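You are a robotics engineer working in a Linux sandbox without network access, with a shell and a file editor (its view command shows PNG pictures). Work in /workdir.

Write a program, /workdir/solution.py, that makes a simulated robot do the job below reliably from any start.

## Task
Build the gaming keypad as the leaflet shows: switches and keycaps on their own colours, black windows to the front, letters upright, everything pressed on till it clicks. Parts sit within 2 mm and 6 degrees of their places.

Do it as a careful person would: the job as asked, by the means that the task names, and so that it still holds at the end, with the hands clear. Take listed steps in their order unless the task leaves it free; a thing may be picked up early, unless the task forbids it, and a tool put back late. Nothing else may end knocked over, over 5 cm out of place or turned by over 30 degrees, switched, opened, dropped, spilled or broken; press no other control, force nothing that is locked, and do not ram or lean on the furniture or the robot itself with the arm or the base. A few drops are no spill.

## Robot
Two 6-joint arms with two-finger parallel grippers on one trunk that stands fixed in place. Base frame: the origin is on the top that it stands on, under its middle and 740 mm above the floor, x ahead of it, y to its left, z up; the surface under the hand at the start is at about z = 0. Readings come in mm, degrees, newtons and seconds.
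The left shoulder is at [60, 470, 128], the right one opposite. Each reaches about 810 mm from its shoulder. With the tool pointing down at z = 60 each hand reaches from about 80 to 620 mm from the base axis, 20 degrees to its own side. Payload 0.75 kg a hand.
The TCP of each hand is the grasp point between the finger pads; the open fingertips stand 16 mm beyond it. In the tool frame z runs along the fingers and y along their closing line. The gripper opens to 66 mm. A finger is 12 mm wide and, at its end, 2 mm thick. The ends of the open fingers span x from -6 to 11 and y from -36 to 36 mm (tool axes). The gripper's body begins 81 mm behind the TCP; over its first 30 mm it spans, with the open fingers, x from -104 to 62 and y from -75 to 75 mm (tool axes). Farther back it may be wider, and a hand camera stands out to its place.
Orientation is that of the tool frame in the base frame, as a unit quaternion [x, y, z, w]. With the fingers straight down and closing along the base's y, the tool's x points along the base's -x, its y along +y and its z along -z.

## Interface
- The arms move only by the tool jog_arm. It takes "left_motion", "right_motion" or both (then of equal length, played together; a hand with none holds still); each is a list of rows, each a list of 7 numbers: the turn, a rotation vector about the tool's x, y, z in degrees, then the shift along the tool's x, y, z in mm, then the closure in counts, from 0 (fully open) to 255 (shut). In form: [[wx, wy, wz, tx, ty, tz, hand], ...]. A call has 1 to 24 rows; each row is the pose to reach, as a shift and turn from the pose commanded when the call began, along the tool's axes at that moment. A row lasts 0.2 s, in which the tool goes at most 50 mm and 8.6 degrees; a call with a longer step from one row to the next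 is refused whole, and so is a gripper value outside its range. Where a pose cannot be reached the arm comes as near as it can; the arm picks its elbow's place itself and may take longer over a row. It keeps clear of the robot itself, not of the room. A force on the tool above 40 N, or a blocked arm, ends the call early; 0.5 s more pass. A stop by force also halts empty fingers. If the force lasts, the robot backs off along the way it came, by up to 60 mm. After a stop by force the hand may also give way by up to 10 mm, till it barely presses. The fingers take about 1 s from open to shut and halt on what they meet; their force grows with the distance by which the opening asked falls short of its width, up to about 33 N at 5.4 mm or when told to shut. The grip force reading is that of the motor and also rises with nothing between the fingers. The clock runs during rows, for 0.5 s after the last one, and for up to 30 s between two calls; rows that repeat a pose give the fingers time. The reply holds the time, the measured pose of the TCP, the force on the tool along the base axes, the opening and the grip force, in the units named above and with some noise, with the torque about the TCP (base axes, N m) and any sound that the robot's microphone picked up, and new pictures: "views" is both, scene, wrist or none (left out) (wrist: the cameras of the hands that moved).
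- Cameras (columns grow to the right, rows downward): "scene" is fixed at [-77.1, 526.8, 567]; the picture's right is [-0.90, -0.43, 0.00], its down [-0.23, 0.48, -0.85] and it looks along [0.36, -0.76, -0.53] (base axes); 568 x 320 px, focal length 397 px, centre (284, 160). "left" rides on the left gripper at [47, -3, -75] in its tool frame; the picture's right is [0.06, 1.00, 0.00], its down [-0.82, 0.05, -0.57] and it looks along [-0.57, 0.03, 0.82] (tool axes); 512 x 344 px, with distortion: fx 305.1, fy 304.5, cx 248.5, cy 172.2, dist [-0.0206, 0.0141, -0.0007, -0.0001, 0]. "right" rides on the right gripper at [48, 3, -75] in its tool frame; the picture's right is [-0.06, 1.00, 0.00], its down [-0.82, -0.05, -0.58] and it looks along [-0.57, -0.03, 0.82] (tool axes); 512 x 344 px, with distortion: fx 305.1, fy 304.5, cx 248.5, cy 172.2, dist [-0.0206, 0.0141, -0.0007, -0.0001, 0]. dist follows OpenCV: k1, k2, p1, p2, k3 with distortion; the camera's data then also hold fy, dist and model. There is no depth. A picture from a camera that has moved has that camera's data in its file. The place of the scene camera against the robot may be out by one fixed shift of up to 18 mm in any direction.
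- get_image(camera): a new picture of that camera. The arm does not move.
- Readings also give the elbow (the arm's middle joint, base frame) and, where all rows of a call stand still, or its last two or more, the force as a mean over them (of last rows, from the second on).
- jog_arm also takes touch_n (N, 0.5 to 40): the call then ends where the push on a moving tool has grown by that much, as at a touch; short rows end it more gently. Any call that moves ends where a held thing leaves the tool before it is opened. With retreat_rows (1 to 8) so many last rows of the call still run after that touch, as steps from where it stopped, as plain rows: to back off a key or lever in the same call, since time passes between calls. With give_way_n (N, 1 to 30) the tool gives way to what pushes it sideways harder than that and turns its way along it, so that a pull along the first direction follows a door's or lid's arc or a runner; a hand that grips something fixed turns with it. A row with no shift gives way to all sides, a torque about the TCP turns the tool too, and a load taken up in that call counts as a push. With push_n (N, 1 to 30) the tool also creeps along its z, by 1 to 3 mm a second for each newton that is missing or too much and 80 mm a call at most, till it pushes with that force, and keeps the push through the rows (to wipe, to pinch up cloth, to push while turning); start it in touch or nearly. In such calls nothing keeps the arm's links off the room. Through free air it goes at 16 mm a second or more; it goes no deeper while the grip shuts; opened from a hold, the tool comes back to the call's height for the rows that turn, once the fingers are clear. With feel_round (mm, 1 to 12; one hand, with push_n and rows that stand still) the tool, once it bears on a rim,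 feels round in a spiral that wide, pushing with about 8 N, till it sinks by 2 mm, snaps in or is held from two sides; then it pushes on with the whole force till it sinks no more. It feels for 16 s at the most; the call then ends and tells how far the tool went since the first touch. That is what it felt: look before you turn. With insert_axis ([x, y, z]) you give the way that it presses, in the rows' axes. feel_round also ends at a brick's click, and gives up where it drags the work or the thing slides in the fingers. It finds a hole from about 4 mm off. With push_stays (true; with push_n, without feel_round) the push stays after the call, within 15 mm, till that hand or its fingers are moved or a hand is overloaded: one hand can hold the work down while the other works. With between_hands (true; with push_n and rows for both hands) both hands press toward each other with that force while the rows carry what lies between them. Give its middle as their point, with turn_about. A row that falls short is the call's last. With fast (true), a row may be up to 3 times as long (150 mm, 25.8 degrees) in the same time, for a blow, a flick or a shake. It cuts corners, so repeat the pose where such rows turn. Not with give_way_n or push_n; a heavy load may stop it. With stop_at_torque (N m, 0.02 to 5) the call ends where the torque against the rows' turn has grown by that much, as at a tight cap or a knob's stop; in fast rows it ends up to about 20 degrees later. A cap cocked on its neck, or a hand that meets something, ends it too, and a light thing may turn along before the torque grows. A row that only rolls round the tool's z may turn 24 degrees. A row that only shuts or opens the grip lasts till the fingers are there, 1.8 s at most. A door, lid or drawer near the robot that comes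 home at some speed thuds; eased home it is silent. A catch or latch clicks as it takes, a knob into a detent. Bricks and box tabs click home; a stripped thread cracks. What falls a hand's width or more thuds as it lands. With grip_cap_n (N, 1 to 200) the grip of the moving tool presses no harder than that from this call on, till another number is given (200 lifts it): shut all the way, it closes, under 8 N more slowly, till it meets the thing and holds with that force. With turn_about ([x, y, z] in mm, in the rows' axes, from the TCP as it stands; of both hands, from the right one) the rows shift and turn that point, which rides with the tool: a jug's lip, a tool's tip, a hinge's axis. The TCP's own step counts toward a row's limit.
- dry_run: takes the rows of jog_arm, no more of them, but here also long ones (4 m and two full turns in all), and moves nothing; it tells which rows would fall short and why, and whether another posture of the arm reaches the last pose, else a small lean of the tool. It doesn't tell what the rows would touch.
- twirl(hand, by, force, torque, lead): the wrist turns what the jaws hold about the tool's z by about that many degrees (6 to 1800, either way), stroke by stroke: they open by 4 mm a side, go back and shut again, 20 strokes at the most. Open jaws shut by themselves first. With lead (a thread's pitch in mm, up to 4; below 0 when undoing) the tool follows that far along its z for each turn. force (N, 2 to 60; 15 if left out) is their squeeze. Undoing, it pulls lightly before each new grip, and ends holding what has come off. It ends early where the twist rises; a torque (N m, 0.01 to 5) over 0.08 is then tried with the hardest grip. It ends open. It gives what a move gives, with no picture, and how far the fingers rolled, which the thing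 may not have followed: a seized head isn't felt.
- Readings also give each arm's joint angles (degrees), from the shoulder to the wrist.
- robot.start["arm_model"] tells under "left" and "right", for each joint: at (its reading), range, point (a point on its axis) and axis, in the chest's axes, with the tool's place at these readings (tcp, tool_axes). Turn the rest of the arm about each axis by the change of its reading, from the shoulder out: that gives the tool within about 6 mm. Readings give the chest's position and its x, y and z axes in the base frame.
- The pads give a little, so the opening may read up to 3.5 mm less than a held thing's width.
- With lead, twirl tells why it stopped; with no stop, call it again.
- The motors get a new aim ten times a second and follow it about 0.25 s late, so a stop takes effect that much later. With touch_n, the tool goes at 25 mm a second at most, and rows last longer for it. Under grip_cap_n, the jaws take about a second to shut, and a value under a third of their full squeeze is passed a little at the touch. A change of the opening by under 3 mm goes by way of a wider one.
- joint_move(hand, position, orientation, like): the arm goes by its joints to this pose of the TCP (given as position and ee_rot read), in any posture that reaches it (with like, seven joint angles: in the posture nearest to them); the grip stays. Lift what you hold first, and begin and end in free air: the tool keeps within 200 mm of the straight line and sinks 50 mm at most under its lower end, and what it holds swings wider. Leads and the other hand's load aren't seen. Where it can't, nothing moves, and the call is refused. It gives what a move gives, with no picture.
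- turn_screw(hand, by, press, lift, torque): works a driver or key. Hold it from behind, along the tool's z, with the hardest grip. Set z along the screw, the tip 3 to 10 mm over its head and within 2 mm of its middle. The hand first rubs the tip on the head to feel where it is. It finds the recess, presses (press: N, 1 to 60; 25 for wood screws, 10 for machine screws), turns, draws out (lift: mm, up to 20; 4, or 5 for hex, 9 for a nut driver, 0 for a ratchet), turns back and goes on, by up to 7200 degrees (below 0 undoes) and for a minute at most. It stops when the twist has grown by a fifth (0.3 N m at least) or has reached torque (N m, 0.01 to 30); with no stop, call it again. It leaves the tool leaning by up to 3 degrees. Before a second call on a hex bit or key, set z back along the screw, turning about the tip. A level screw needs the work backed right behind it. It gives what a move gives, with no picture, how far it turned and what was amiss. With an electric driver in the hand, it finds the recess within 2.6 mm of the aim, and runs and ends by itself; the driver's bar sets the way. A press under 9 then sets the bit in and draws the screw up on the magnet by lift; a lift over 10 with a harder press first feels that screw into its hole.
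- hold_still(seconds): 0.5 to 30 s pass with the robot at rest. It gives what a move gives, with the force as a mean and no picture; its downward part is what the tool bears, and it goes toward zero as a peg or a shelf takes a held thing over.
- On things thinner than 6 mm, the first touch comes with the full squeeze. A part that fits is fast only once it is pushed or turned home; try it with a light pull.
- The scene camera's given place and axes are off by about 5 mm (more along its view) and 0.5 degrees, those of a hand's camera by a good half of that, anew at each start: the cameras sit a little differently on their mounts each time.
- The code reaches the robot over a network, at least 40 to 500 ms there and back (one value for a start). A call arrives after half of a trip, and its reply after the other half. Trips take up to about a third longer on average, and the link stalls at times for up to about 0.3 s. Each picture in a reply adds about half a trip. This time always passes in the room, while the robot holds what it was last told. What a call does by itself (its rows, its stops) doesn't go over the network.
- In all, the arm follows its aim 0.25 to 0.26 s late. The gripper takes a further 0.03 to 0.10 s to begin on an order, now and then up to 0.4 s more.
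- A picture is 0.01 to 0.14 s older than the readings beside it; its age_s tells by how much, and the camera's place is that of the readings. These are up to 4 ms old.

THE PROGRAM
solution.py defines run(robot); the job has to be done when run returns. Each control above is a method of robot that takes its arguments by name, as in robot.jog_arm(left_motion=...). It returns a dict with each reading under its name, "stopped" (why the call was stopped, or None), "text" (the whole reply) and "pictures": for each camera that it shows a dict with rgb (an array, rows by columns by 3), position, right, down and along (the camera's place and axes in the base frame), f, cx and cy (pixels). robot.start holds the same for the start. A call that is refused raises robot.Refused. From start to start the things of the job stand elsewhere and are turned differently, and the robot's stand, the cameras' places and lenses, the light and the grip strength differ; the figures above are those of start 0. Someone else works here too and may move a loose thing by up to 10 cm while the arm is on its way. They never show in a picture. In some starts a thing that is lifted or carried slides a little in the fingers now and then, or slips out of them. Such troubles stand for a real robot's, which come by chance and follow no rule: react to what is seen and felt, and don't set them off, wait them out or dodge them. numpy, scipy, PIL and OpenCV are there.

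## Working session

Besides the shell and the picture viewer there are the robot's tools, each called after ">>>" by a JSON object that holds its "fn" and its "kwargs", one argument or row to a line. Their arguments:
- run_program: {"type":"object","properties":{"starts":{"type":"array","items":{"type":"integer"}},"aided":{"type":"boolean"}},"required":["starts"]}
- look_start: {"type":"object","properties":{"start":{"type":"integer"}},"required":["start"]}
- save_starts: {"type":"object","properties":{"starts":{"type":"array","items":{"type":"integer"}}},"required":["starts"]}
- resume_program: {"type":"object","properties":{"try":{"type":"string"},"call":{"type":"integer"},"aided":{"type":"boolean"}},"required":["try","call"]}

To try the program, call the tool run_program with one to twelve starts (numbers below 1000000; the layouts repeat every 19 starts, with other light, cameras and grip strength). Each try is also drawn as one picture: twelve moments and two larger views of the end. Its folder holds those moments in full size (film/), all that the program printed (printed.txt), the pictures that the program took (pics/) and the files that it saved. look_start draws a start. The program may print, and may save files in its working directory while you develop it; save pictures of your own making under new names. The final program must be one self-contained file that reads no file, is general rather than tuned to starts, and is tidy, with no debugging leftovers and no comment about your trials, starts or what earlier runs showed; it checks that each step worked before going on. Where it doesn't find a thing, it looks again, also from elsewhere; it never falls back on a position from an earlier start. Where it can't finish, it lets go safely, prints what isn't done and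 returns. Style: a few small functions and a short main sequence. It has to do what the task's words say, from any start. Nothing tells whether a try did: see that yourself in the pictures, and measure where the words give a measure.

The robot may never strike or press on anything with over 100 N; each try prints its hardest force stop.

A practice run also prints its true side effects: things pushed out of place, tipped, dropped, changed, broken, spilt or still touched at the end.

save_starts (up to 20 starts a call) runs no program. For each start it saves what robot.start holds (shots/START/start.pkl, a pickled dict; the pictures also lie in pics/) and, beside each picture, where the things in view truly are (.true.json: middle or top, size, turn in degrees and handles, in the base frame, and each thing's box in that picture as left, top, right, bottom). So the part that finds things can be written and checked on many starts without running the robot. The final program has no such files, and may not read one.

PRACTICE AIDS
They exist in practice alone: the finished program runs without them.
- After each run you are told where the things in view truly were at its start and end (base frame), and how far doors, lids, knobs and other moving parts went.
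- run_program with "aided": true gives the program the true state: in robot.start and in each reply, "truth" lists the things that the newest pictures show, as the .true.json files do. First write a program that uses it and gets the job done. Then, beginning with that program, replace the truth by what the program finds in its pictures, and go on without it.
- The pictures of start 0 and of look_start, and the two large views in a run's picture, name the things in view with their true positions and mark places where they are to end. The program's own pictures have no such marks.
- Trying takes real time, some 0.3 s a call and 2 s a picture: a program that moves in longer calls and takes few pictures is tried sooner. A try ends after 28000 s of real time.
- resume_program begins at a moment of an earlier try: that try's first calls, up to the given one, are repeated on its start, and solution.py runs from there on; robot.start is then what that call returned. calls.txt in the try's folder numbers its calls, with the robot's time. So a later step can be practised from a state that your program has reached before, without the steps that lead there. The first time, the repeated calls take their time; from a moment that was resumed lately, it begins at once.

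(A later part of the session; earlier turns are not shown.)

```bash
cd /workdir; cat src/s3_view.py
```

```text
# ---------------------------------------------------------------- pictures

def brightness(rgb):
    return np.maximum(np.maximum(rgb[..., 0], rgb[..., 1]), rgb[..., 2])


def magnitude(rgb):
    return np.sqrt(rgb ** 2 @ np.float32([1, 1, 1]) / 3)


def clearness(slope, kernel):
    """How clearly a slope stands out from the gentlest near it, from 0 to 1."""
    sharp = slope - cv2.erode(slope, kernel)
    return sharp / (sharp + 4)


def likeness(rgb, tone):
    """How much each pixel looks like a tone, from 0 to 1."""
    r, g, b, top = rgb[..., 0], rgb[..., 1], rgb[..., 2], brightness(rgb)
    strength = (top + brightness(-rgb)) / (top + 12)
    if tone in HUES:
        hue = np.degrees(np.arctan2(1.732 * (g - b), 2 * r - g - b))
        like = ramp(np.abs((hue - HUES[tone] + 180) % 360 - 180), 30, 16) * ramp(strength, 0.25, 0.42)
        return np.maximum(like, ramp(np.minimum(r, g), 215, 235)) if tone == 'gold' else like
    if tone == 'black':
        return ramp(top, 130, 70)
    return ramp(strength, 0.55, 0.3)


def grown(mask, margin):
    """A mask made wider by so many pixels, or narrower."""
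    kernel = cv2.getStructuringElement(cv2.MORPH_ELLIPSE, (2 * abs(margin) + 1,) * 2)
    return (cv2.dilate if margin > 0 else cv2.erode)(mask.astype(np.uint8), kernel) > 0


def pixels_of(mask):
    return np.argwhere(mask)[:, ::-1]


def warmth(rgb):
    return (rgb[..., 0] - rgb[..., 2]) / (rgb[..., 0] + rgb[..., 2] + 10)


class Sight(NamedTuple):
    """A pose found in a picture, how well its edge points suit (0 to 1), their number, and how firmly they fix it."""
    pose: np.ndarray
    score: float = 0
    count: int = 0
    information: np.ndarray = np.zeros((6, 6))
    look: float = 0

    @property
    def trust(self):
        return self.look + 0.4 * self.score

    @property
    def weight(self):
        return (self.score - 0.3) * self.count ** 0.5 if self.count else -np.inf


class View:
    """An undistorted picture, the pose of its camera, and the shapes that stand in front of all else."""

    def __init__(self, picture, eye, cover=(), gains=1):
        self.eye, self.cover, self.known = eye, list(cover), []
        self.focus = np.array([picture['f'], picture.get('fy', picture['f'])])
        self.centre = np.array([picture['cx'], picture['cy']])
        self.size = picture['rgb'].shape[1::-1]
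        K = np.r_[np.c_[np.diag(self.focus), self.centre], [[0, 0, 1]]]
        maps = cv2.initUndistortRectifyMap(K, np.array(picture.get('dist', [0] * 5), float), None, K, self.size,
                                           cv2.CV_32FC1)
        self.rgb = cv2.remap(picture['rgb'].astype(np.float32), *maps, cv2.INTER_CUBIC,
                             borderMode=cv2.BORDER_REPLICATE).clip(0, 255) * np.float32(gains)
        self.open = ~self.mask(self.cover, 4)

    def project(self, points):
        c = (points - self.eye[:3, 3]) @ self.eye[:3, :3]
        return c[..., :2] / np.maximum(c[..., 2:], 5) * self.focus + self.centre

    def on_level(self, pixels, z):
        """Where the rays through these pixels come down to height z."""
        rays = np.insert((np.asarray(pixels) - self.centre) / self.focus, 2, 1, axis=-1) @ self.eye[:3, :3].T
        return self.eye[:3, 3] + rays * (z - self.eye[2, 3]) / np.minimum(rays[..., 2:], -0.05)

    def mask(self, items, margin):
        return grown(self.draw(items)[0][::2, ::2] > 0, margin)

    def shown(self, points):
        """The share of these points that lie in the picture and not behind the fingers."""
        pixels = self.project(points).astype(np.float32)[None]
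        return cv2.remap(self.open.astype(np.uint8), pixels, None, cv2.INTER_NEAREST).mean()

    @cached_property
    def smooth(self):
        return cv2.GaussianBlur(self.rgb, (0, 0), 0.7)

    @cached_property
    def ground(self):
        """The picture as it would be with only the known things in it. Hidden pixels count for neither side."""
        labels, tones, normals = self.draw(self.known)
        labels = labels[::2, ::2]
        free = self.open & ~grown(labels > 0, 2)
        rgb = np.where(free[..., None], self.smooth.clip(0, 255), np.indices(free.shape).sum(0)[..., None] % 2 * 255)
        reach = int(26 * self.focus[0] / max(self.eye[2, 3], 90))
        ground = cv2.medianBlur(rgb.astype(np.uint8), 2 * reach + 1).astype(np.float32)
        shades = (27 * tones + np.round(normals + 1) @ [9, 3, 1])[labels]
        shown = (labels > 0) & self.open
        for shade in np.unique(shades[shown]):
            where = shown & (shades == shade)
            ground[where] = np.median(self.smooth[where], axis=0)
        return cv2.GaussianBlur(ground, (0, 0), 1)

    def draw(self, items):
        """Which face shows at each half pixel (later items cover earlier ones), and the faces' tones and normals."""
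        labels = np.zeros((self.size[1] * 2, self.size[0] * 2), np.uint16)
        tones, normals, first = [[0]], [[0, 0, 0]], 1
        for shape, T in items:
            eye = carry(inv(T), self.eye[:3, 3])
            corners = np.round((self.project(carry(T, shape.corners)) * 2 + 0.5) * 16).astype(np.int32)
            order = np.lexsort(-np.abs(shape.middles - eye).round(1).T)
            for k in order[shape.facing(eye)[order]].tolist():
                cv2.fillPoly(labels, [corners[shape.spans[k]]], first + k, shift=4)
            first += len(shape.tones)
            tones.append(shape.tones)
            normals.append(shape.normals @ T[:3, :3].T)
        return labels, np.concatenate(tones), np.vstack(normals)

    def edges(self, shape, T, behind=()):
        """The edge points that should show: each one's place on the shape, pixel, outward normal and two tones."""
        labels, tones, normals = self.draw([*behind, (shape, T), *self.cover])
        first = 1 + sum(len(other.tones) for other, _ in behind)
        last = first + len(shape.tones)
        pixels = self.project(carry(T, shape.points))
        along = self.project(carry(T, shape.points + 0.1 * shape.tangents)) - pixels
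        out = along[:, ::-1] * [-1, 1] / (np.linalg.norm(along, axis=1)[:, None] + 1e-9)
        inside = ((pixels > 3) & (pixels < np.array(self.size) - 4)).all(1)
        probes = pixels[:, None] + out[:, None] * np.array([-1.7, -0.8, 0.8, 1.7])[:, None]
        probes = np.round(probes * 2 + 0.5).astype(int) * inside[:, None, None]
        seen = labels[probes[..., 1], probes[..., 0]].astype(int)
        own, tone, mine = shape.owners + first, tones[seen], (seen >= first) & (seen < last)
        keep = (inside & shape.facing(carry(inv(T), self.eye[:3, 3]))[shape.owners] & mine[:, 1]
                & ((normals[seen[:, 1]] * normals[own]).sum(1) > 0.85) & (tone[:, 1] == tones[own])
                & (tone[:, 0] == tone[:, 1]) & (seen[:, 2:] < last).all(1)
                & ((tone[:, 2] != tone[:, 1]) | ~mine[:, 2]))
        return shape.points[keep], pixels[keep], out[keep], tone[keep, 1], (tone[:, 2] * (tone[:, 2] == tone[:, 3]))[keep]

    def match(self, pixels, out, inner, outer, reach):
        """For each edge point, how far along its normal the picture has an edge of its tones, and how surely."""
        steps = np.arange(-reach - 4, reach + 4.01, 0.5)
        probes = pixels[:, None] + out[:, None] * steps[:, None]
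        line = sum(cv2.remap(self.rgb, (probes + out[:, None, ::-1] * [k, -k]).astype(np.float32), None,
                             cv2.INTER_LINEAR, borderMode=cv2.BORDER_REPLICATE) for k in (-0.8, 0, 0.8)) / 3
        slope = magnitude(line[:, 5:-3] - line[:, 3:-5])
        suit = clearness(slope, np.ones((1, 9)))
        within, without = line[:, 1:-7], line[:, 7:-1]
        for tones, near, others, far in ((inner, within, outer, without), (outer, without, inner, within)):
            for tone in set(tones) - {0}:
                rows, name = tones == tone, TONES[tone]
                suit[rows] *= 0.1 + 0.9 * likeness(near[rows], name)
                if name == 'black':
                    suit[rows] *= 0.05 + 0.95 * ramp((brightness(far[rows]) + 5) / (brightness(near[rows]) + 5), 1.15, 1.8)
                elif name in HUES:
                    suit[rows] *= 1 - 0.6 * likeness(far[rows], name) * (others[rows, None] <= TONES.index('dark'))
        suit[:, 1:-1] *= (slope[:, 1:-1] >= slope[:, :-2]) & (slope[:, 1:-1] > slope[:, 2:])
        i, j = np.arange(len(suit)), (suit * np.exp(-(steps[4:-4] / reach) ** 2))[:, 4:-4].argmax(1) + 4
        left, top, right = slope[i, j - 1], slope[i, j], slope[i, j + 1]
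        return steps[j + 4] + np.clip(0.25 * (right - left) / (2 * top - left - right + 1e-6), -0.25, 0.25), suit[i, j]

    @cached_property
    def ridges(self):
        """For eight directions, how clearly the picture has an edge across each at or next to each pixel."""
        dx, dy = (cv2.Sobel(self.smooth, cv2.CV_32F, k, 1 - k) / 8 for k in (1, 0))
        slopes = np.array([magnitude(dx * np.cos(a) + dy * np.sin(a)) for a in np.float32(np.arange(8) * np.pi / 8)])
        steepest = slopes.max(0) + 1e-3
        clear = clearness(steepest, np.ones((5, 5))) * (steepest / cv2.dilate(steepest, np.ones((3, 3)))) ** 4 * self.open
        return np.array([cv2.GaussianBlur(cv2.dilate(clear * ramp(slope / steepest, 0.85, 0.96), np.ones((3, 3))), (0, 0), 0.8)
                         for slope in slopes])

    def slide(self, shape, T, reach, behind=()):
        """T shifted across the picture, by up to reach pixels, to where the shape's edges suit best."""
        points, pixels, out, _, _ = self.edges(shape, T, behind)
        if len(points) < 12:
            return Sight(T)
        shifts = np.mgrid[-reach:reach + 1:2, -reach:reach + 1:2].reshape(2, -1)
        shifts = shifts[:, np.hypot(*shifts) <= reach]
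        bins = np.round(np.arctan2(out[:, 1], out[:, 0]) * 8 / np.pi).astype(int) % 8
        cells = (bins * self.size[1] + np.round(pixels[:, 1]).astype(int)) * self.size[0] + np.round(pixels[:, 0]).astype(int)
        scores = self.ridges.take(cells + (shifts[1] * self.size[0] + shifts[0])[:, None], mode='clip').mean(1)
        depth = carry(inv(self.eye) @ T, points)[:, 2].mean()
        return Sight(pose(self.eye[:3, :2] @ (shifts[:, scores.argmax()] / self.focus * depth)) @ T, scores.max(), len(out))

    def fit(self, shape, T, spread, behind=(), prior=None, axes=np.eye(3), reaches=(7, 4, 3, 2)):
        """The pose near T that suits the picture best; spread tells how far it may lie from the prior, along axes."""
        prior, axes = T if prior is None else prior, np.kron(np.eye(2), axes)
        stiffness = axes @ np.diag(1 / np.array(spread, float) ** 2) @ axes.T
        for reach in reaches:
            points, pixels, out, inner, outer = self.edges(shape, T, behind)
            if len(points) < 12:
                return Sight(T)
            shift, suit = self.match(pixels, out, inner, outer, reach)
            goal = (pixels * out).sum(1) + shift
            for _ in range(4):
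                places = carry(T, points)
                c = carry(inv(self.eye), places)
                miss = goal - (self.project(places) * out).sum(1)
                g = out * self.focus / c[:, 2:]
                g = np.c_[g, -(g * c[:, :2]).sum(1) / c[:, 2]] @ self.eye[:3, :3].T
                J = np.c_[g, np.radians(np.cross(places - T[:3, 3], g))]
                weights = suit / (miss ** 2 + (0.3 * reach) ** 2)
                information = J.T @ (J * weights[:, None])
                T = moved(T, np.linalg.solve(information + stiffness,
                                             J.T @ (weights * miss) + stiffness @ offset(prior, T)))
        return Sight(T, np.mean(ramp(suit, 0.1, 0.5) * np.exp(-(miss / 0.9) ** 2)), len(points), information)

    def resemblance(self, shape, T):
        """The share of what stands out round a small thing that a shaded drawing of it explains."""
        middle = T[:3, 3] + T[:3, :3] @ (shape.corners.min(0) + shape.corners.max(0)) / 2
        radius = 17 * self.focus[0] / max(carry(inv(self.eye), middle)[2], 60)
        centre = self.project(middle)
        (u0, v0), (u1, v1) = (np.clip(centre + side * radius, 0, self.size).astype(int) for side in (-1, 1))
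        weights = ramp(np.linalg.norm(np.mgrid[u0:u1, v0:v1].T - centre, axis=-1), radius, 0.75 * radius)
        weights = (weights * self.open[v0:v1, u0:u1])[..., None]
        shown = self.shown(carry(T, shape.points))
        if shown < 0.5:
            return 0
        labels, tones, normals = self.draw([(shape, T)])
        labels, paints = labels[2 * v0:2 * v1, 2 * u0:2 * u1], np.array(list(PAINTS.values()))[tones]
        inks = [np.isin(tones, TONES.index(tone))[:, None] for tone in ('black', 'white')]
        table = np.hstack([paints, *(paints * n[:, None] for n in normals.T), *inks, np.sign(tones)[:, None]])
        layers = cv2.resize(table.astype(np.float32)[labels], None, fx=0.5, fy=0.5, interpolation=cv2.INTER_LINEAR)
        *shades, black, white, cover = np.split(cv2.GaussianBlur(layers, (0, 0), 1.1), [3, 6, 9, 12, 13, 14], axis=-1)
        ground, rgb = self.ground[v0:v1, u0:u1], self.smooth[v0:v1, u0:u1]
        shadows = [cv2.GaussianBlur(1 - cover, (0, 0), radius / 5)[..., None] * shades[0],
                   cv2.GaussianBlur(cover, (0, 0), radius / 5)[..., None] * (1 - cover) * ground]
        A = np.array([(layer * weights).ravel() for layer in [*shades, *shadows, black * ground, white * ground]])
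        b = ((rgb - (1 - cover) * ground) * weights).ravel()
        rest = b - np.linalg.solve(A @ A.T + 1e3 * np.eye(len(A)), A @ b) @ A
        return (1 - (rest ** 2).sum() / (((rgb - ground) ** 2 + 9) * weights ** 2).sum()) * min(1, shown + 0.1)

    def best(self, shape, guesses, reach, spread, behind=(), axes=np.eye(3)):
        """The best sight of a shape near any of these poses."""
        slid = sorted(((self.slide(shape, T, reach, behind), T) for T in guesses), key=lambda pair: -pair[0].score * pair[0].count ** 0.25)
        sights = [self.fit(shape, sight.pose, spread, behind, T, axes, (4, 3, 2)) for sight, T in slid[:2 + len(slid) // 12]]
        return max(sights, key=lambda sight: sight.weight, default=Sight(pose()))
```

```bash
cd /workdir; cat src/s4_arm.py
```

```text
# ---------------------------------------------------------------- the arms

JOINTS = [0, 1, 3, 4, 5, 6]
LEADS = np.array([[-0.25, -1.5, -0.65, -0.25, -0.25, -0.4],    # aim minus angle of each joint, on its way down
                  [0.25, 0.1, 0.2, 0.25, 0.25, 0.4]])          # and on its way up
STIFFNESS = np.array([3000, 3700, 3700, 1500, 1500, 800])      # N mm per degree
MOUNTS = {'left': pose([47.5, -2.85, -75.1], turn([-28.11, -26.44, 83.62])),
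          'right': pose([47.5, 2.85, -75.2], turn([-26.89, -28.51, 90.21]))}
TRUNK = at_height(np.zeros((40, 2)), np.linspace(0, 400, 40))
MAX_REACH = 560


class Setback(Exception):
    """A step did not go as planned."""


def body_room(tool, points):
    """How far the gripper's body and camera stay clear of these points."""
    x, y, z = carry(inv(tool), points).T
    gaps = np.array([np.abs(x + 21) - 83, np.abs(y) - 75, z + 70])
    return (np.linalg.norm(gaps.clip(0), axis=0) + gaps.max(0).clip(None, 0)).min()


def finger_room(tool, width, points):
    """How far the fingers, open to this width, and the gap between them stay clear of these points."""
    x, y, z = carry(inv(tool), points).T
    back = 17 - z
    return np.max([np.abs(x - 3) - 6 - 0.3 * back, np.abs(y) - width / 2 - 2 - 0.45 * back, -back], axis=0).min()


class Chain:
    """The kinematics of an arm."""

    def __init__(self, start, side):
        model, chest = start['arm_model'][side], np.round(start['chest position'])
        self.at, self.range = np.array(model['at'])[JOINTS], np.array(model['range'])[JOINTS]
        self.points, self.axes = np.array(model['point'])[JOINTS] + chest, np.array(model['axis'])[JOINTS]
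        self.axes /= np.linalg.norm(self.axes, axis=1)[:, None]
        self.home = pose(model['tcp'] + chest, Rotation.from_matrix(np.array(model['tool_axes']).T).as_matrix())

    def forward(self, q):
        """The tool's pose and its change for a degree of each joint."""
        T, points, axes = np.eye(4), [], []
        for point, axis, angle in zip(self.points, self.axes, q - self.at):
            points.append(carry(T, point))
            axes.append(T[:3, :3] @ axis)
            R = turn(axis * angle)
            T = T @ pose(point - R @ point, R)
        T = T @ self.home
        return T, np.c_[np.radians(np.cross(axes, T[:3, 3] - points)), axes].T

    def inverse(self, T, q):
        for _ in range(40):
            reached, J = self.forward(q)
            miss = offset(T, reached)
            if np.abs(miss).max() < 1e-3:
                break
            step = np.linalg.solve(J.T @ J + 1e-4 * np.eye(6), J.T @ miss)
            q = q + step * min(1, 20 / np.abs(step).max())
        return q


class Arm:
    """One arm. Its joints are soft and read a little wrong: both are learnt and made up for."""

    def __init__(self, robot, side):
        self.robot, self.side, self.sign = robot, side, 1 if side == 'left' else -1
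        self.chain, self.mount, self.gains = Chain(robot.start, side), MOUNTS[side], 1
        self.shoulder = self.chain.points[0, :2]
        self.error, self.leads = np.zeros(6), LEADS.copy()
        self.closure, self.clicked, self.parked, self.other = 0, False, False, None
        self.load, self.held = None, pose()
        self.read(robot.start)
        self.aim = self.q

    def read(self, reply):
        self.reply, self.width = reply, reply[self.side + '_width']
        T = pose(reply[self.side + '_position'], Rotation.from_quat(reply[self.side + '_ee_rot']).as_matrix())
        self.q = self.chain.inverse(T, np.array(reply[self.side + '_joint angles'])[JOINTS])
        self.listen(reply)

    def listen(self, reply):
        self.clicked |= 'snap' in str(reply.get('heard'))

    def tool_at(self, q):
        return self.chain.forward(q + self.error)[0]

    @property
    def tool(self):
        return self.tool_at(self.q)

    @property
    def carried(self):
        return self.tool @ self.held

    def distance(self, points):
        return np.linalg.norm(points[..., :2] - self.shoulder, axis=-1)

    def joints_for(self, T):
        x, y = T[:2, 3] - self.shoulder
        bearing = np.degrees(np.arctan2(y, x))
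        guess = np.array([-self.sign * bearing, 10, 90, 0, 70, self.sign * (yaw_of(T @ DOWN) - bearing)])
        return wrapped(self.chain.inverse(T, guess) - self.error)

    def reaches(self, T):
        """Whether the tool can be at T, clear of the trunk, with the elbow bent and no joint near its stop."""
        if not 170 < self.distance(T[:3, 3]) < MAX_REACH + 30 or body_room(T, TRUNK) < 24:
            return False
        q = self.joints_for(T)
        return bool(np.abs(offset(T, self.tool_at(q))).max() < 0.1 and q[2] > 30 and q[4] > 12
                    and (np.abs(q - self.chain.range.mean(1)) < np.ptp(self.chain.range, axis=1) / 2 - 6).all())

    def lead(self, q, way):
        """How far each joint's aim has to be ahead for its sag and, going up (way 1) or down (-1), its friction."""
        down, up = self.leads - [[0, 0.0036 * (self.distance(self.tool_at(q)[:3, 3]) - 450), 0, 0, 0, 0], [0] * 6]
        return (up + down) / 2 + way * (up - down) / 2

    def play(self, aims, pace=None):
        """Aims the joints at these angles, with as many rows between them as it takes to keep to pace (mm a row)."""
        rows = []
        for last, aim in zip([self.aim, *aims], aims):
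            speeds = np.array([self.chain.forward(q)[1] @ (aim - last) for q in np.linspace(last, aim, 5)])
            count = np.linalg.norm(speeds.reshape(5, 2, 3), axis=2).max(0) / [pace or 40, 7.8]
            rows += list(np.linspace(last, aim, int(count.max()) + 2)[1:])
        for first in range(0, len(rows), 24):
            origin, batch = inv(self.chain.forward(self.aim)[0]), rows[first:first + 24]
            steps = [origin @ self.chain.forward(aim)[0] for aim in batch]
            motion = [[*turn_of(T[:3, :3]).tolist(), *T[:3, 3].tolist(), self.closure] for T in steps]
            self.read(self.robot.jog_arm(**{self.side + '_motion': motion}))
            self.aim = self.q if self.reply['stopped'] else batch[-1]
            if self.reply['stopped']:
                raise Setback(self.reply['stopped'])
            if self.load and self.width < 4:
                raise Setback('it has slipped out of the fingers')

    def follow(self, stops, pace, learn=0.4):
        """Takes the joints through these angles, and learns from how far they fall short."""
        aims, q, way = [], self.q, np.zeros(6)
        for stop in stops:
            way, q = np.where(np.abs(stop - q) > 0.08, np.sign(stop - q), way), stop
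            aims.append(q + self.lead(q, way))
        last = aims[-2] if len(aims) > 1 else self.aim
        share = min(1, 1.2 * pace / (np.linalg.norm(offset(self.tool_at(last), self.tool_at(aims[-1]))) + 1e-6))
        self.play(aims[:-1] + [aims[-1] + (last - aims[-1]) * share * left for left in (0.7, 0.25, 0, 0)], pace)
        short = q - self.q
        if learn and np.abs(short).max() > 2.5:
            self.aim = self.q + self.lead(self.q, way)
        else:
            self.leads += learn * short.clip(-0.6, 0.6) * [way < 0, way > 0]
            middle, band = self.leads.mean(0), (self.leads[1] - self.leads[0]) / (LEADS[1] - LEADS[0])
            self.leads = middle + (LEADS - LEADS.mean(0)) * band.clip(0.3, 2)

    def go(self, *goals, pace=15, learn=0):
        self.follow([self.joints_for(T) for T in goals], pace, learn)

    def travel(self, goal, height=0, pace=40):
        """Takes the tool to a far pose: up to this height, wide of the trunk, and down again."""
        ends = [self.tool, goal]
        if apart(*ends) < 25 and np.abs(offset(*ends)[3:]).max() < 20:
            return self.follow([self.joints_for(goal)], min(pace, 20))
        highs = [self.joints_for(raised(T, max(0, height - T[2, 3]))) for T in ends]
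        swings = [max(0, 150 - T[0, 3]) * (abs(T[1, 3]) < 170) / self.distance(T[:3, 3]) for T in ends]
        wides = [q - np.degrees([swing, 0, 0, 0, 0, 0]) for q, swing in zip(highs, swings)]
        stops = [highs[0], *wides, highs[1], self.joints_for(goal)]
        self.follow([q for q, last in zip(stops, [self.q, *stops]) if np.abs(q - last).max() > 0.01], pace)

    def creep(self, goal, within):
        """Comes down on a pose slowly and from one side, so that friction acts the same way each time."""
        axis = -goal[:3, 2]
        above, aside = (self.joints_for(pose(axis * rise) @ goal) for rise in (12, 22))
        for attempt in range(4):
            start = [self.joints_for(pose(axis * 12) @ self.tool)] * int(axis @ offset(self.tool, goal)[:3] < 10)
            self.follow([*start, aside + [0.5, 0, 0, 0.7, 0, 1], above, self.joints_for(goal)], 7, 0.75)
            if (np.abs(carry(inv(goal), self.tool[:3, 3])) < np.array(within) * (1 + 0.25 * attempt)).all():
                break

    def bear(self, force):
        """Pushes along the fingers with this force (N) from where the tool is."""
        T, J = self.chain.forward(self.q + self.error)
        self.play([self.q + self.lead(self.q, 0) + np.degrees(J[:3].T @ T[:3, 2] * force) / STIFFNESS], 3 if force else 8)

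    def back_off(self, distance):
        self.go(self.tool @ pose([0, 0, -distance]), pace=12)

    def set_opening(self, width):
        self.closure = int(np.clip(255 * (1 - width / 66), 0, 255))

    def grip(self, width):
        self.set_opening(width)
        self.play([self.aim])

    def park(self):
        if not self.parked:
            self.travel(level(230, 330 * self.sign, 200, -40 * self.sign) @ DOWN, 150)
            self.parked = True

    def set_out(self, goal, height):
        """Travels with open fingers, the other arm being out of the way."""
        self.other.park()
        self.parked = False
        if self.tool[2, 3] < height - 10 and apart(self.tool, goal) > 25:
            self.go(raised(self.tool, height - self.tool[2, 3]), pace=30)
        self.set_opening(66)
        self.travel(goal, height)

    def shoot(self):
        reply = self.robot.get_image(camera=self.side)
        self.listen(reply)
        return reply['pictures'][self.side], self.q, self.width

    def view(self, shot):
        picture, q, width = shot
        tool = self.tool_at(q)
        return View(picture, tool @ self.mount, [(hand_shape(width), tool)], self.gains)

    def look(self):
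        return self.view(self.shoot())
```

```bash
cd /workdir; cat src/s5_find.py
```

```text
# ---------------------------------------------------------------- getting one's bearings

def in_area(points):
    return (points[..., 0] > 0) & (points[..., 0] < 410) & (np.abs(points[..., 1]) < 420)


def find_mount(arm, shots):
    """Where the camera sits on the hand, from the open fingers in its pictures."""
    steps = []
    for picture, _, width in shots:
        view, fingers = View(picture, arm.mount), Shape(finger_faces(width, False))
        sight = view.fit(fingers, view.slide(fingers, pose(), 30).pose, [4, 4, 4, 0.3, 0.3, 0.3], prior=pose(),
                         reaches=(12, 8, 5, 3, 2))
        steps.append(offset(sight.pose, pose()))
    return inv(moved(pose(), np.median(steps, axis=0))) @ arm.mount


def white_balance(views):
    """The gains that bring white halfway between the cool table and the warm board."""
    colours = []
    for view in views:
        pixels = pixels_of(view.open)[::7]
        u, v = pixels[in_area(view.on_level(pixels, 0))].T
        colours.append(cv2.blur(view.rgb, (5, 5))[v, u])
    rgb = np.vstack(colours)
    rgb = rgb[(rgb.min(1) > 0.55 * rgb.max(1)) & (rgb.min(1) > 50) & (rgb.max(1) < 245)]
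    warm = warmth(rgb) > np.percentile(warmth(rgb), [10, 90]).mean()
    white = np.median(rgb[warm], axis=0) + np.median(rgb[~warm], axis=0)
    return white.mean() / white


def board_pixels(view):
    """The pixels that show the board, and those on its rim."""
    rgb = cv2.GaussianBlur(view.rgb, (0, 0), 1.2)
    warm, plain = warmth(rgb), view.open & (rgb.min(-1) > 0.65 * rgb.max(-1)) & (rgb.min(-1) > 55)
    board, table = (grown(grown(plain & (sign * warm > 0.03), -4), 4) for sign in (1, -1))
    rim = (warm > 0) & grown(warm <= 0, 1) & grown(board, 5) & grown(table, 5) & view.open
    return [pixels[in_area(view.on_level(pixels, 6))] for pixels in (pixels_of(board), pixels_of(rim)[::3])]


def over_board(board, points):
    """How far inside the board's rim these points lie."""
    return (BOARD / 2 - np.abs(carry(inv(board), points)[..., :2])).min(-1)


def find_board(shots):
    """The board's pose, or None. Its rim also tells by how much the joints of both arms read wrong."""
    grid, rims = np.zeros((110, 220), bool), []
    for arm in shots:
        for shot in shots[arm]:
            view = arm.view(shot)
            board, rim = board_pixels(view)
            grid[tuple((view.on_level(board, 6)[:, :2] // 4 + [0, 110]).astype(int).T)] = True
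            rims.append((arm, shot[1], view, rim))
    cells = np.argwhere(grown(grown(grown(grid, 2), -8), 6)) * 4.0 + [2, -438]
    if len(cells) < 2000:
        return None
    along = np.linalg.eigh(np.cov(cells.T))[1][:, 1]

    def misses(x, scale):
        board, gaps = level(x[0], x[1], 0, x[2]), []
        for arm, error in zip(shots, x[3:].reshape(2, 6)):
            arm.error = error
        for arm, q, view, rim in rims:
            view.eye = arm.tool_at(q) @ arm.mount
            gaps.extend(np.maximum(*(over_board(board, view.on_level(rim, z)) for z in (1, 6))))
        return np.r_[np.sign(gaps) * scale * np.sqrt(np.log1p(np.square(gaps) / scale ** 2)),
                     x[3:] * np.tile([4, 4, 4, 2, 2, 2], 2)]

    x = np.r_[np.percentile(cells, [3, 97], axis=0).mean(0), np.degrees(np.arctan2(*along[::-1])) % 180 - 180, [0] * 12]
    for scale in (15, 4, 1.5):
        x = least_squares(misses, x, args=(scale,), max_nfev=15).x
    return level(x[0], x[1], 0, x[2]) if np.median(np.abs(misses(x, 1.5))) < 1 else None


# ---------------------------------------------------------------- finding the parts

SMALL = [name for name in ORDER if name != 'frame']
GRID = np.insert(np.mgrid[0:410:1.5, -420:420:1.5].transpose(1, 2, 0), 2, 10, axis=2)
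CLEAR = (np.hypot(GRID[..., 0], GRID[..., 1]) > 68) & (np.hypot(GRID[..., 0] - 60, np.abs(GRID[..., 1]) - 470) > 150)

FOOT = at_height(np.vstack([disc(d, sides=40) for d in (40, 70, 100)]), 45)
LEAFLET = np.array([[x, 95 + 0.73 * z, z] for x in range(-300, 301, 12) for z in range(0, 270, 12)])  # in the board's axes
RESTS = at_height(np.mgrid[-66:67:6, 20:69:6].reshape(2, -1).T, 13)


def spots(view):
    """The pixels at which something small stands out from what lies round it."""
    odd = np.abs((view.smooth + 20) / (view.ground + 20) - 1).max(-1)
    pixels = view.project(GRID).astype(np.float32)
    near = np.linalg.norm(GRID - view.eye[:3, 3], axis=-1) < 1.75 * view.eye[2, 3] + 30
    odd = cv2.remap((ramp(odd, 0.03, 0.2) * view.open).astype(np.float32), pixels, None, cv2.INTER_LINEAR) * near
    peaks = cv2.GaussianBlur(odd, (0, 0), 4) - cv2.GaussianBlur(odd, (0, 0), 12)
    return pixels[(peaks == cv2.dilate(peaks, np.ones((9, 9)))) & (peaks > 0.17) & near & CLEAR]


def names_at(view, pixel, radius):
    """The small parts whose colour shows round a pixel."""
    patch = cv2.getRectSubPix(view.rgb, (2 * radius + 1,) * 2, tuple(map(float, pixel)))
    shares = {colour: likeness(patch, colour).mean() for colour in COLOURS}
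    shares['white'] = shares['knob'] = (shares['white'] - 0.7) * (np.median(patch) > 65)
    return [name for name in SMALL if shares[name.split()[0]] > 0.06]


def spun(view, name, T, spread, axes=np.eye(3)):
    """Sights of a small part at T and turned by quarters in its place, each scored by its look as well."""
    shape, spins = SHAPES[name], [0] if name == 'knob' else [0, 90, 180, 270]
    sights = [view.fit(shape, T @ level(0, 0, 0, spin), spread, view.known, axes=axes, reaches=(3, 2)) for spin in spins]
    return [sight._replace(look=view.resemblance(shape, sight.pose)) for sight in sights]


def recognise(view, name, pixel, floor, reach, tipped):
    """The best sight of a small part whose middle shows at a pixel: upright, or else on its side or head."""
    shape, sights = SHAPES[name], []
    for tilt in (0, 95, 180) if tipped else (0,):
        T = pose(R=turn([tilt, 0, 0])) @ pose(-(shape.corners.min(0) + shape.corners.max(0)) / 2)
        middle = view.on_level(pixel, floor - carry(T, shape.corners)[:, 2].min())
        yaws = range(0, 360 if tilt == 95 else 1 if name == 'knob' else 90, 15)
        T = view.best(shape, [level(*middle, yaw) @ T for yaw in yaws], reach, (5, 5, 2, 5, 5, 10), view.known).pose
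        sights += spun(view, name, T, (1, 1, 0.5, 2, 2, 3))
    return max(sights, key=lambda sight: sight.trust - 0.05 * ramp(tilt_of(sight.pose), 15, 60))


def slabs(view, tone, z):
    """The poses that the case or the frame may have, from patches of its colour at height z."""
    mask = grown(grown((likeness(view.rgb, tone) > 0.5) & view.open, 4), -4)
    count, labels = cv2.connectedComponents(mask.astype(np.uint8))
    poses = []
    for label in np.flatnonzero(np.bincount(labels.ravel()) > 300)[1:]:
        points = view.on_level(pixels_of(labels == label), z)
        middle, size, angle = cv2.minAreaRect(points[:, :2].astype(np.float32))
        for quarter in range(4):
            missing = CASE - (size[::-1] if quarter % 2 else size)
            if in_area(np.array(middle)) and missing.min() > -25 and missing[0] < 95 and missing[1] < 28:
                shifts = [[0] if gap < 12 else [-gap / 2, gap / 2] for gap in missing]
                poses += [level(*middle, z, angle + 90 * quarter) @ pose([x, y, 0]) for x in shifts[0] for y in shifts[1]]
    return poses


class Bench:
    """What is known of the things on the table."""

    def __init__(self, board):
        self.board, self.site = board, None
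        self.built, self.keypad = [], SHAPES['case']
        self.places, self.merits, self.last, self.mirages = {}, {}, {}, []

    def shape(self, name):
        return self.keypad if name == 'case' else SHAPES[name]

    def add(self, name):
        self.built.append(name)
        self.keypad = keypad_shape(self.built)

    def put(self, name, T, merit=1):
        self.places[name], self.merits[name], self.last[name] = T, merit, T

    def forget(self, name):
        return self.places.pop(name, None)

    def points(self, but):
        """Points on all the things but one."""
        return np.vstack([np.zeros((1, 3)), *(carry(T, self.shape(name).points)
                                              for name, T in self.places.items() if name != but)])

    def obstacles(self, but):
        return np.vstack([self.points(but), FOOT, carry(self.board, LEAFLET)])

    def travel_height(self, but=None):
        return self.points(but)[:, 2].max() + 42

    def on_slab(self, name, points, margin=0):
        return name in self.places and (np.abs(carry(inv(self.places[name]), points)[..., :2]) < CASE / 2 + margin).all(-1)

    def floor(self, points, but=None):
        """The height of what lies under these points: the table, the board, the frame or the case."""
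        heights = 6.0 * (over_board(self.board, points) > 0)
        for name, top in (('case', 7.5 * ('frame' in self.built)), ('frame', 7.5)):
            if name != but and name in self.places:
                heights = np.where(self.on_slab(name, points), self.places[name][2, 3] + top, heights)
        return heights

    def note(self, name, T, merit):
        """Takes T as a thing's place, unless a better sight stands against it."""
        merit -= 0.1 * sum(name == other and apart(T, place) < 12 for other, place in self.mirages)
        rivals = [other for other, place in self.places.items()
                  if other == name or name in SMALL and other in SMALL and apart(T, place) < 10]
        if name not in self.built and in_area(T[:3, 3]) and all(self.merits[other] < merit for other in rivals):
            for other in rivals:
                self.forget(other)
            self.put(name, T, merit)

    def see_slab(self, view, name):
        top = 7.5 * (name == 'frame' or 'frame' in self.built)
        guesses = [raised(T, -top) for T in slabs(view, 'purple' if top else 'gold', 21 + top * (name == 'case'))]
        guesses += [self.last[name]] if name in self.last else []
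        sight = view.best(self.shape(name), guesses, 20, (10, 10, 3, 3, 3, 6))
        if sight.count > 100 and sight.score > 0.42:
            self.note(name, sight.pose, sight.weight / 10)
            return [(self.shape(name), sight.pose)]
        return []

    def see_small(self, view, pixel, wanted):
        """Finds out what shows at a pixel. The wanted part is also looked for tipped over, and on the keypad."""
        point = view.on_level(pixel, 25)
        aloft = any(self.on_slab(name, point, 3) for name in ('case', 'frame'))
        point = point if aloft else view.on_level(pixel, 10)
        distance = carry(inv(view.eye), point)[2]
        names = names_at(view, pixel, int(7 * view.focus[0] / distance))
        if names and (wanted in names or not aloft):
            reach = 2 * int(2.5 * view.focus[0] / distance + 1.5)
            sights = {name: recognise(view, name, pixel, float(self.floor(point)), reach, name == wanted)
                      for name in names if name not in self.built}
            for name in sorted(sights, key=lambda name: sights[name].trust)[-1:]:
                if sights[name].trust > 0.85:
                    self.note(name, sights[name].pose, sights[name].trust + 0.15 * ramp(distance, 280, 130))

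    def observe(self, view, wanted=None):
        """Notes where the things in a picture are."""
        for name in ('case', 'frame'):
            if name not in self.built:
                view.known += self.see_slab(view, name)
        for pixel in spots(view):
            self.see_small(view, pixel, wanted)
```

```bash
cd /workdir; cat src/s6_plan.py
```

```text
# ---------------------------------------------------------------- planning

LEANS = (-42, 30)    # how far the hand may lean before its body nears the table
CHANCE = np.random.default_rng(0)


class Grasp(NamedTuple):
    cost: float
    arm: Arm
    part: np.ndarray
    tool: np.ndarray
    opening: float


def lean_of(T):
    """By how much a pose is turned from upright about its own y."""
    return np.degrees(np.arctan2(-T[2, 0], T[2, 2]))


def hold_for(name, spin, lean=0, along=0):
    """The tool's pose in the axes of a thing that it grips."""
    kind = kind_of(name)
    return (level(along, 0, kind.middle, spin) @ pose(R=turn([0, lean, 0]))
            @ pose([3, 0, 16 + kind.tip - kind.middle]) @ DOWN)


def fingertips(tool, width):
    return carry(tool, [[x, y * width / 2, 16] for x in (-3, 9) for y in (-1, 1)])


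def strain(arms, *points):
    """How hard it is for the better of these arms to reach all of these points."""
    reach = np.min([np.max(np.broadcast_arrays(*map(arm.distance, points)), axis=0) for arm in arms], axis=0)
    return np.interp(reach, [480, MAX_REACH, MAX_REACH + 20, 900], [0, 12, 100, 200])


def can_seat(arm, bench, name, hold):
    """Whether an arm that holds a part like this can press it on, with its fingers clear of the neighbours."""
    misses = [np.abs(offset(hold, hold_for(name, spin))) for spin in (0, 180)]
    return (name != 'case' and 'case' in bench.places and any((miss < [5, 4, 4, 8, 12, 12]).all() for miss in misses)
            and arm.reaches(bench.places['case'] @ seat_of(name) @ hold))


def drawbacks(arms, bench, name, places, yaw):
    """For each of these places, how poorly a thing would stand there and how hard it would be to go on."""
    half, overhang = (10, -4) if name in SMALL else (CASE / 2, 6)
    spin = level(0, 0, 0, yaw)
    points = places[:, None] + carry(spin, at_height(np.mgrid[-1:1:11j, -1:1:5j].reshape(2, -1).T * half, 0))
    inside = over_board(bench.board, points)
    others = np.vstack([bench.obstacles(name), carry(bench.board, RESTS)])
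    room = cKDTree(others[:, :2]).query(points[..., :2], distance_upper_bound=40)[0].min(1)
    cost = (600 * ramp(np.maximum(inside.min(1) + overhang, -inside.max(1) - 5), 2, -2)
            + np.interp(room, [6, 15, 35], [900, 60, 0]) + np.interp(places[:, 0], [85, 100, 120], [600, 40, 0]))
    if name != 'case':
        return cost + (strain(arms, places, bench.last['case'][:3, 3] + seat_of(name)[:3, 3] @ bench.last['case'][:3, :3].T)
                       + 0.1 * np.linalg.norm(places - bench.last[name][:3, 3], axis=1))
    for part in ORDER[len(bench.built):]:
        seats = places + carry(spin, seat_of(part)[:3, 3])
        cost += strain(arms, seats, *[bench.last[part][:3, 3]] if part in bench.last else [])
    return cost + 0.1 * abs(wrapped(yaw + 90))


def resting_places(arms, bench, name):
    """Poses in which a thing may be stood, with their costs, the best first."""
    places = at_height(np.mgrid[100:330:5, -300:301:10].reshape(2, -1).T, 0)
    places[:, 2] = 6.0 * (over_board(bench.board, places) > 0) - bench.shape(name).corners[:, 2].min()
    yaws = yaw_of(bench.board) + np.array([0, 180, 90, -90])
    costs = np.array([drawbacks(arms, bench, name, places, yaw) + 3 * k for k, yaw in enumerate(yaws)])
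    for k, j in zip(*np.unravel_index(np.argsort(costs, axis=None), costs.shape)):
        yield costs[k, j], level(*places[j], yaws[k])


def well_placed(arms, bench):
    """Whether the case stands flat and about as handy for both arms as it can."""
    T = bench.places['case']
    if bench.site is None or apart(T, bench.site) > 12 or np.abs(offset(T, bench.site)[3:]).max() > 6:
        least, bench.site = next(resting_places(arms, bench, 'case'))
        if drawbacks(arms, bench, 'case', T[None, :3, 3], yaw_of(T))[0] > least + 50:
            return False
        bench.site = T
    return True


def tool_poses(bench, name):
    """The ways to put the fingers round a thing: a cost, the thing's pose and the hold."""
    T = bench.places[name]
    poses = [level(*T[:3, 3], yaw_of(T)) if name in SMALL and tilt_of(T) < 12 else T]
    if name == 'knob':
        first = np.degrees(np.arctan2(T[2, 1], T[2, 0])) if tilt_of(T) >= 12 else -yaw_of(T)
        poses = [poses[0] @ level(0, 0, 0, first + spin) for spin in range(0, 360, 15)]
    spins = range(0, 360, 90 if name in SMALL and name != 'knob' else 180)
    for T, spin, along in product(poses, spins, [0] if name in SMALL else [0, -30, 30]):
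        F = T @ level(0, 0, 0, spin)
        best = np.clip(lean_of(F), *LEANS)
        for lean in np.unique(np.clip(best + np.array([-25, 0, 25]), *LEANS)) if abs(F[2, 1]) < 0.45 else []:
            yield 100 * abs(F[2, 1]) + 2 * abs(lean - best) + abs(along), T, hold_for(name, spin, lean - lean_of(F), along)


def choose_grasp(arms, bench, name, whim):
    """The best way to take hold of a thing. With whim, chance has a say, so that what has failed is not repeated."""
    corners, grasps = carry(bench.places[name], bench.shape(name).corners), []
    gap, others = (corners[:, 2] - bench.floor(corners, name)).min(), bench.obstacles(name)
    others = others[np.linalg.norm(others - corners[0], axis=1) < 300]
    for cost, T, hold in tool_poses(bench, name):
        options = []
        for play in (18, 12, 7):
            tips = fingertips(T @ hold, kind_of(name).width + play)
            rise = max(0, (bench.floor(tips, name) + gap + 1.2 - tips[:, 2]).max())
            room = finger_room(raised(T @ hold, rise), kind_of(name).width + play, others)
            options.append((np.interp(room, [-6, 0, 4], [500, 130, 0]) + 3 * rise ** 2 - play, rise, play))
        tightness, rise, play = min(options)
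        tool = raised(T @ hold, rise)
        cost += tightness + np.interp(body_room(tool, others), [-30, 0, 15], [400, 100, 0]) + whim * CHANCE.normal()
        goal = (bench.site if name == 'case' else bench.places['case'] @ seat_of(name)) @ hold
        for arm in filter(lambda arm: arm.reaches(tool), arms):
            direct = arm.reaches(goal) if name == 'case' else can_seat(arm, bench, name, inv(T) @ tool)
            onward = strain([arm], tool[:3, 3], goal[:3, 3]) if direct else 130 + strain([arm], tool[:3, 3])
            way = min(np.abs(arm.joints_for(tool) - arm.q).max(), 100)
            grasps.append(Grasp(cost + onward + 0.15 * way, arm, T, tool, kind_of(name).width + play))
    if not grasps:
        raise Setback(f'no hand can reach the {name}')
    return min(grasps, key=lambda grasp: grasp.cost)


def choose_shelf(arms, bench, arm):
    """The tool's pose in which an arm stands its load on a free spot, as upright as the hand can lean."""
    name, others = arm.load, bench.obstacles(arm.load)
    shape, middle = bench.shape(name), pose([0, 0, kind_of(name).middle])
    for _, T in islice(resting_places(arms, bench, name), 1500):
        tool = T @ inv(arm.held)
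        lean, centre = lean_of(tool @ DOWN), arm.held @ middle
        tool = tool @ pose(centre[:3, 3]) @ pose(R=turn([0, np.clip(lean, *LEANS) - lean, 0])) @ pose(-centre[:3, 3])
        lowest = np.vstack([carry(tool @ arm.held, shape.corners), fingertips(tool, arm.width)])[:, 2].min()
        tool = raised(tool, carry(T, shape.corners)[:, 2].min() - lowest)
        if arm.reaches(tool) and body_room(tool, others) > 10:
            return tool
    raise Setback(f'there is no free spot for the {name}')


def lookouts(arms, bench, name):
    """Arms and poses from which to look for a thing: round its last place first, then all over the table."""
    last = bench.last.get(name, bench.board)[:2, 3]
    grid = sorted(np.mgrid[70:331:130, -325:326:130].reshape(2, -1).T, key=lambda point: np.linalg.norm(point - last))
    rounds = [([last] * 3, 150), (grid, 150), ([last] * 3 + grid, 110)]
    for count, (points, height) in enumerate(rounds):
        for k, point in enumerate(points):
            for yaw in np.roll([0, 180, 90, -90], -k - count):
                T = level(*point, height, yaw) @ pose([-0.4 * height, 0, 0]) @ DOWN
                arm = min(arms, key=lambda arm: arm.distance(T[:3, 3]))
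                if arm.reaches(T) and body_room(T, carry(bench.board, LEAFLET)) > 15:
                    yield arm, T
                    break
```

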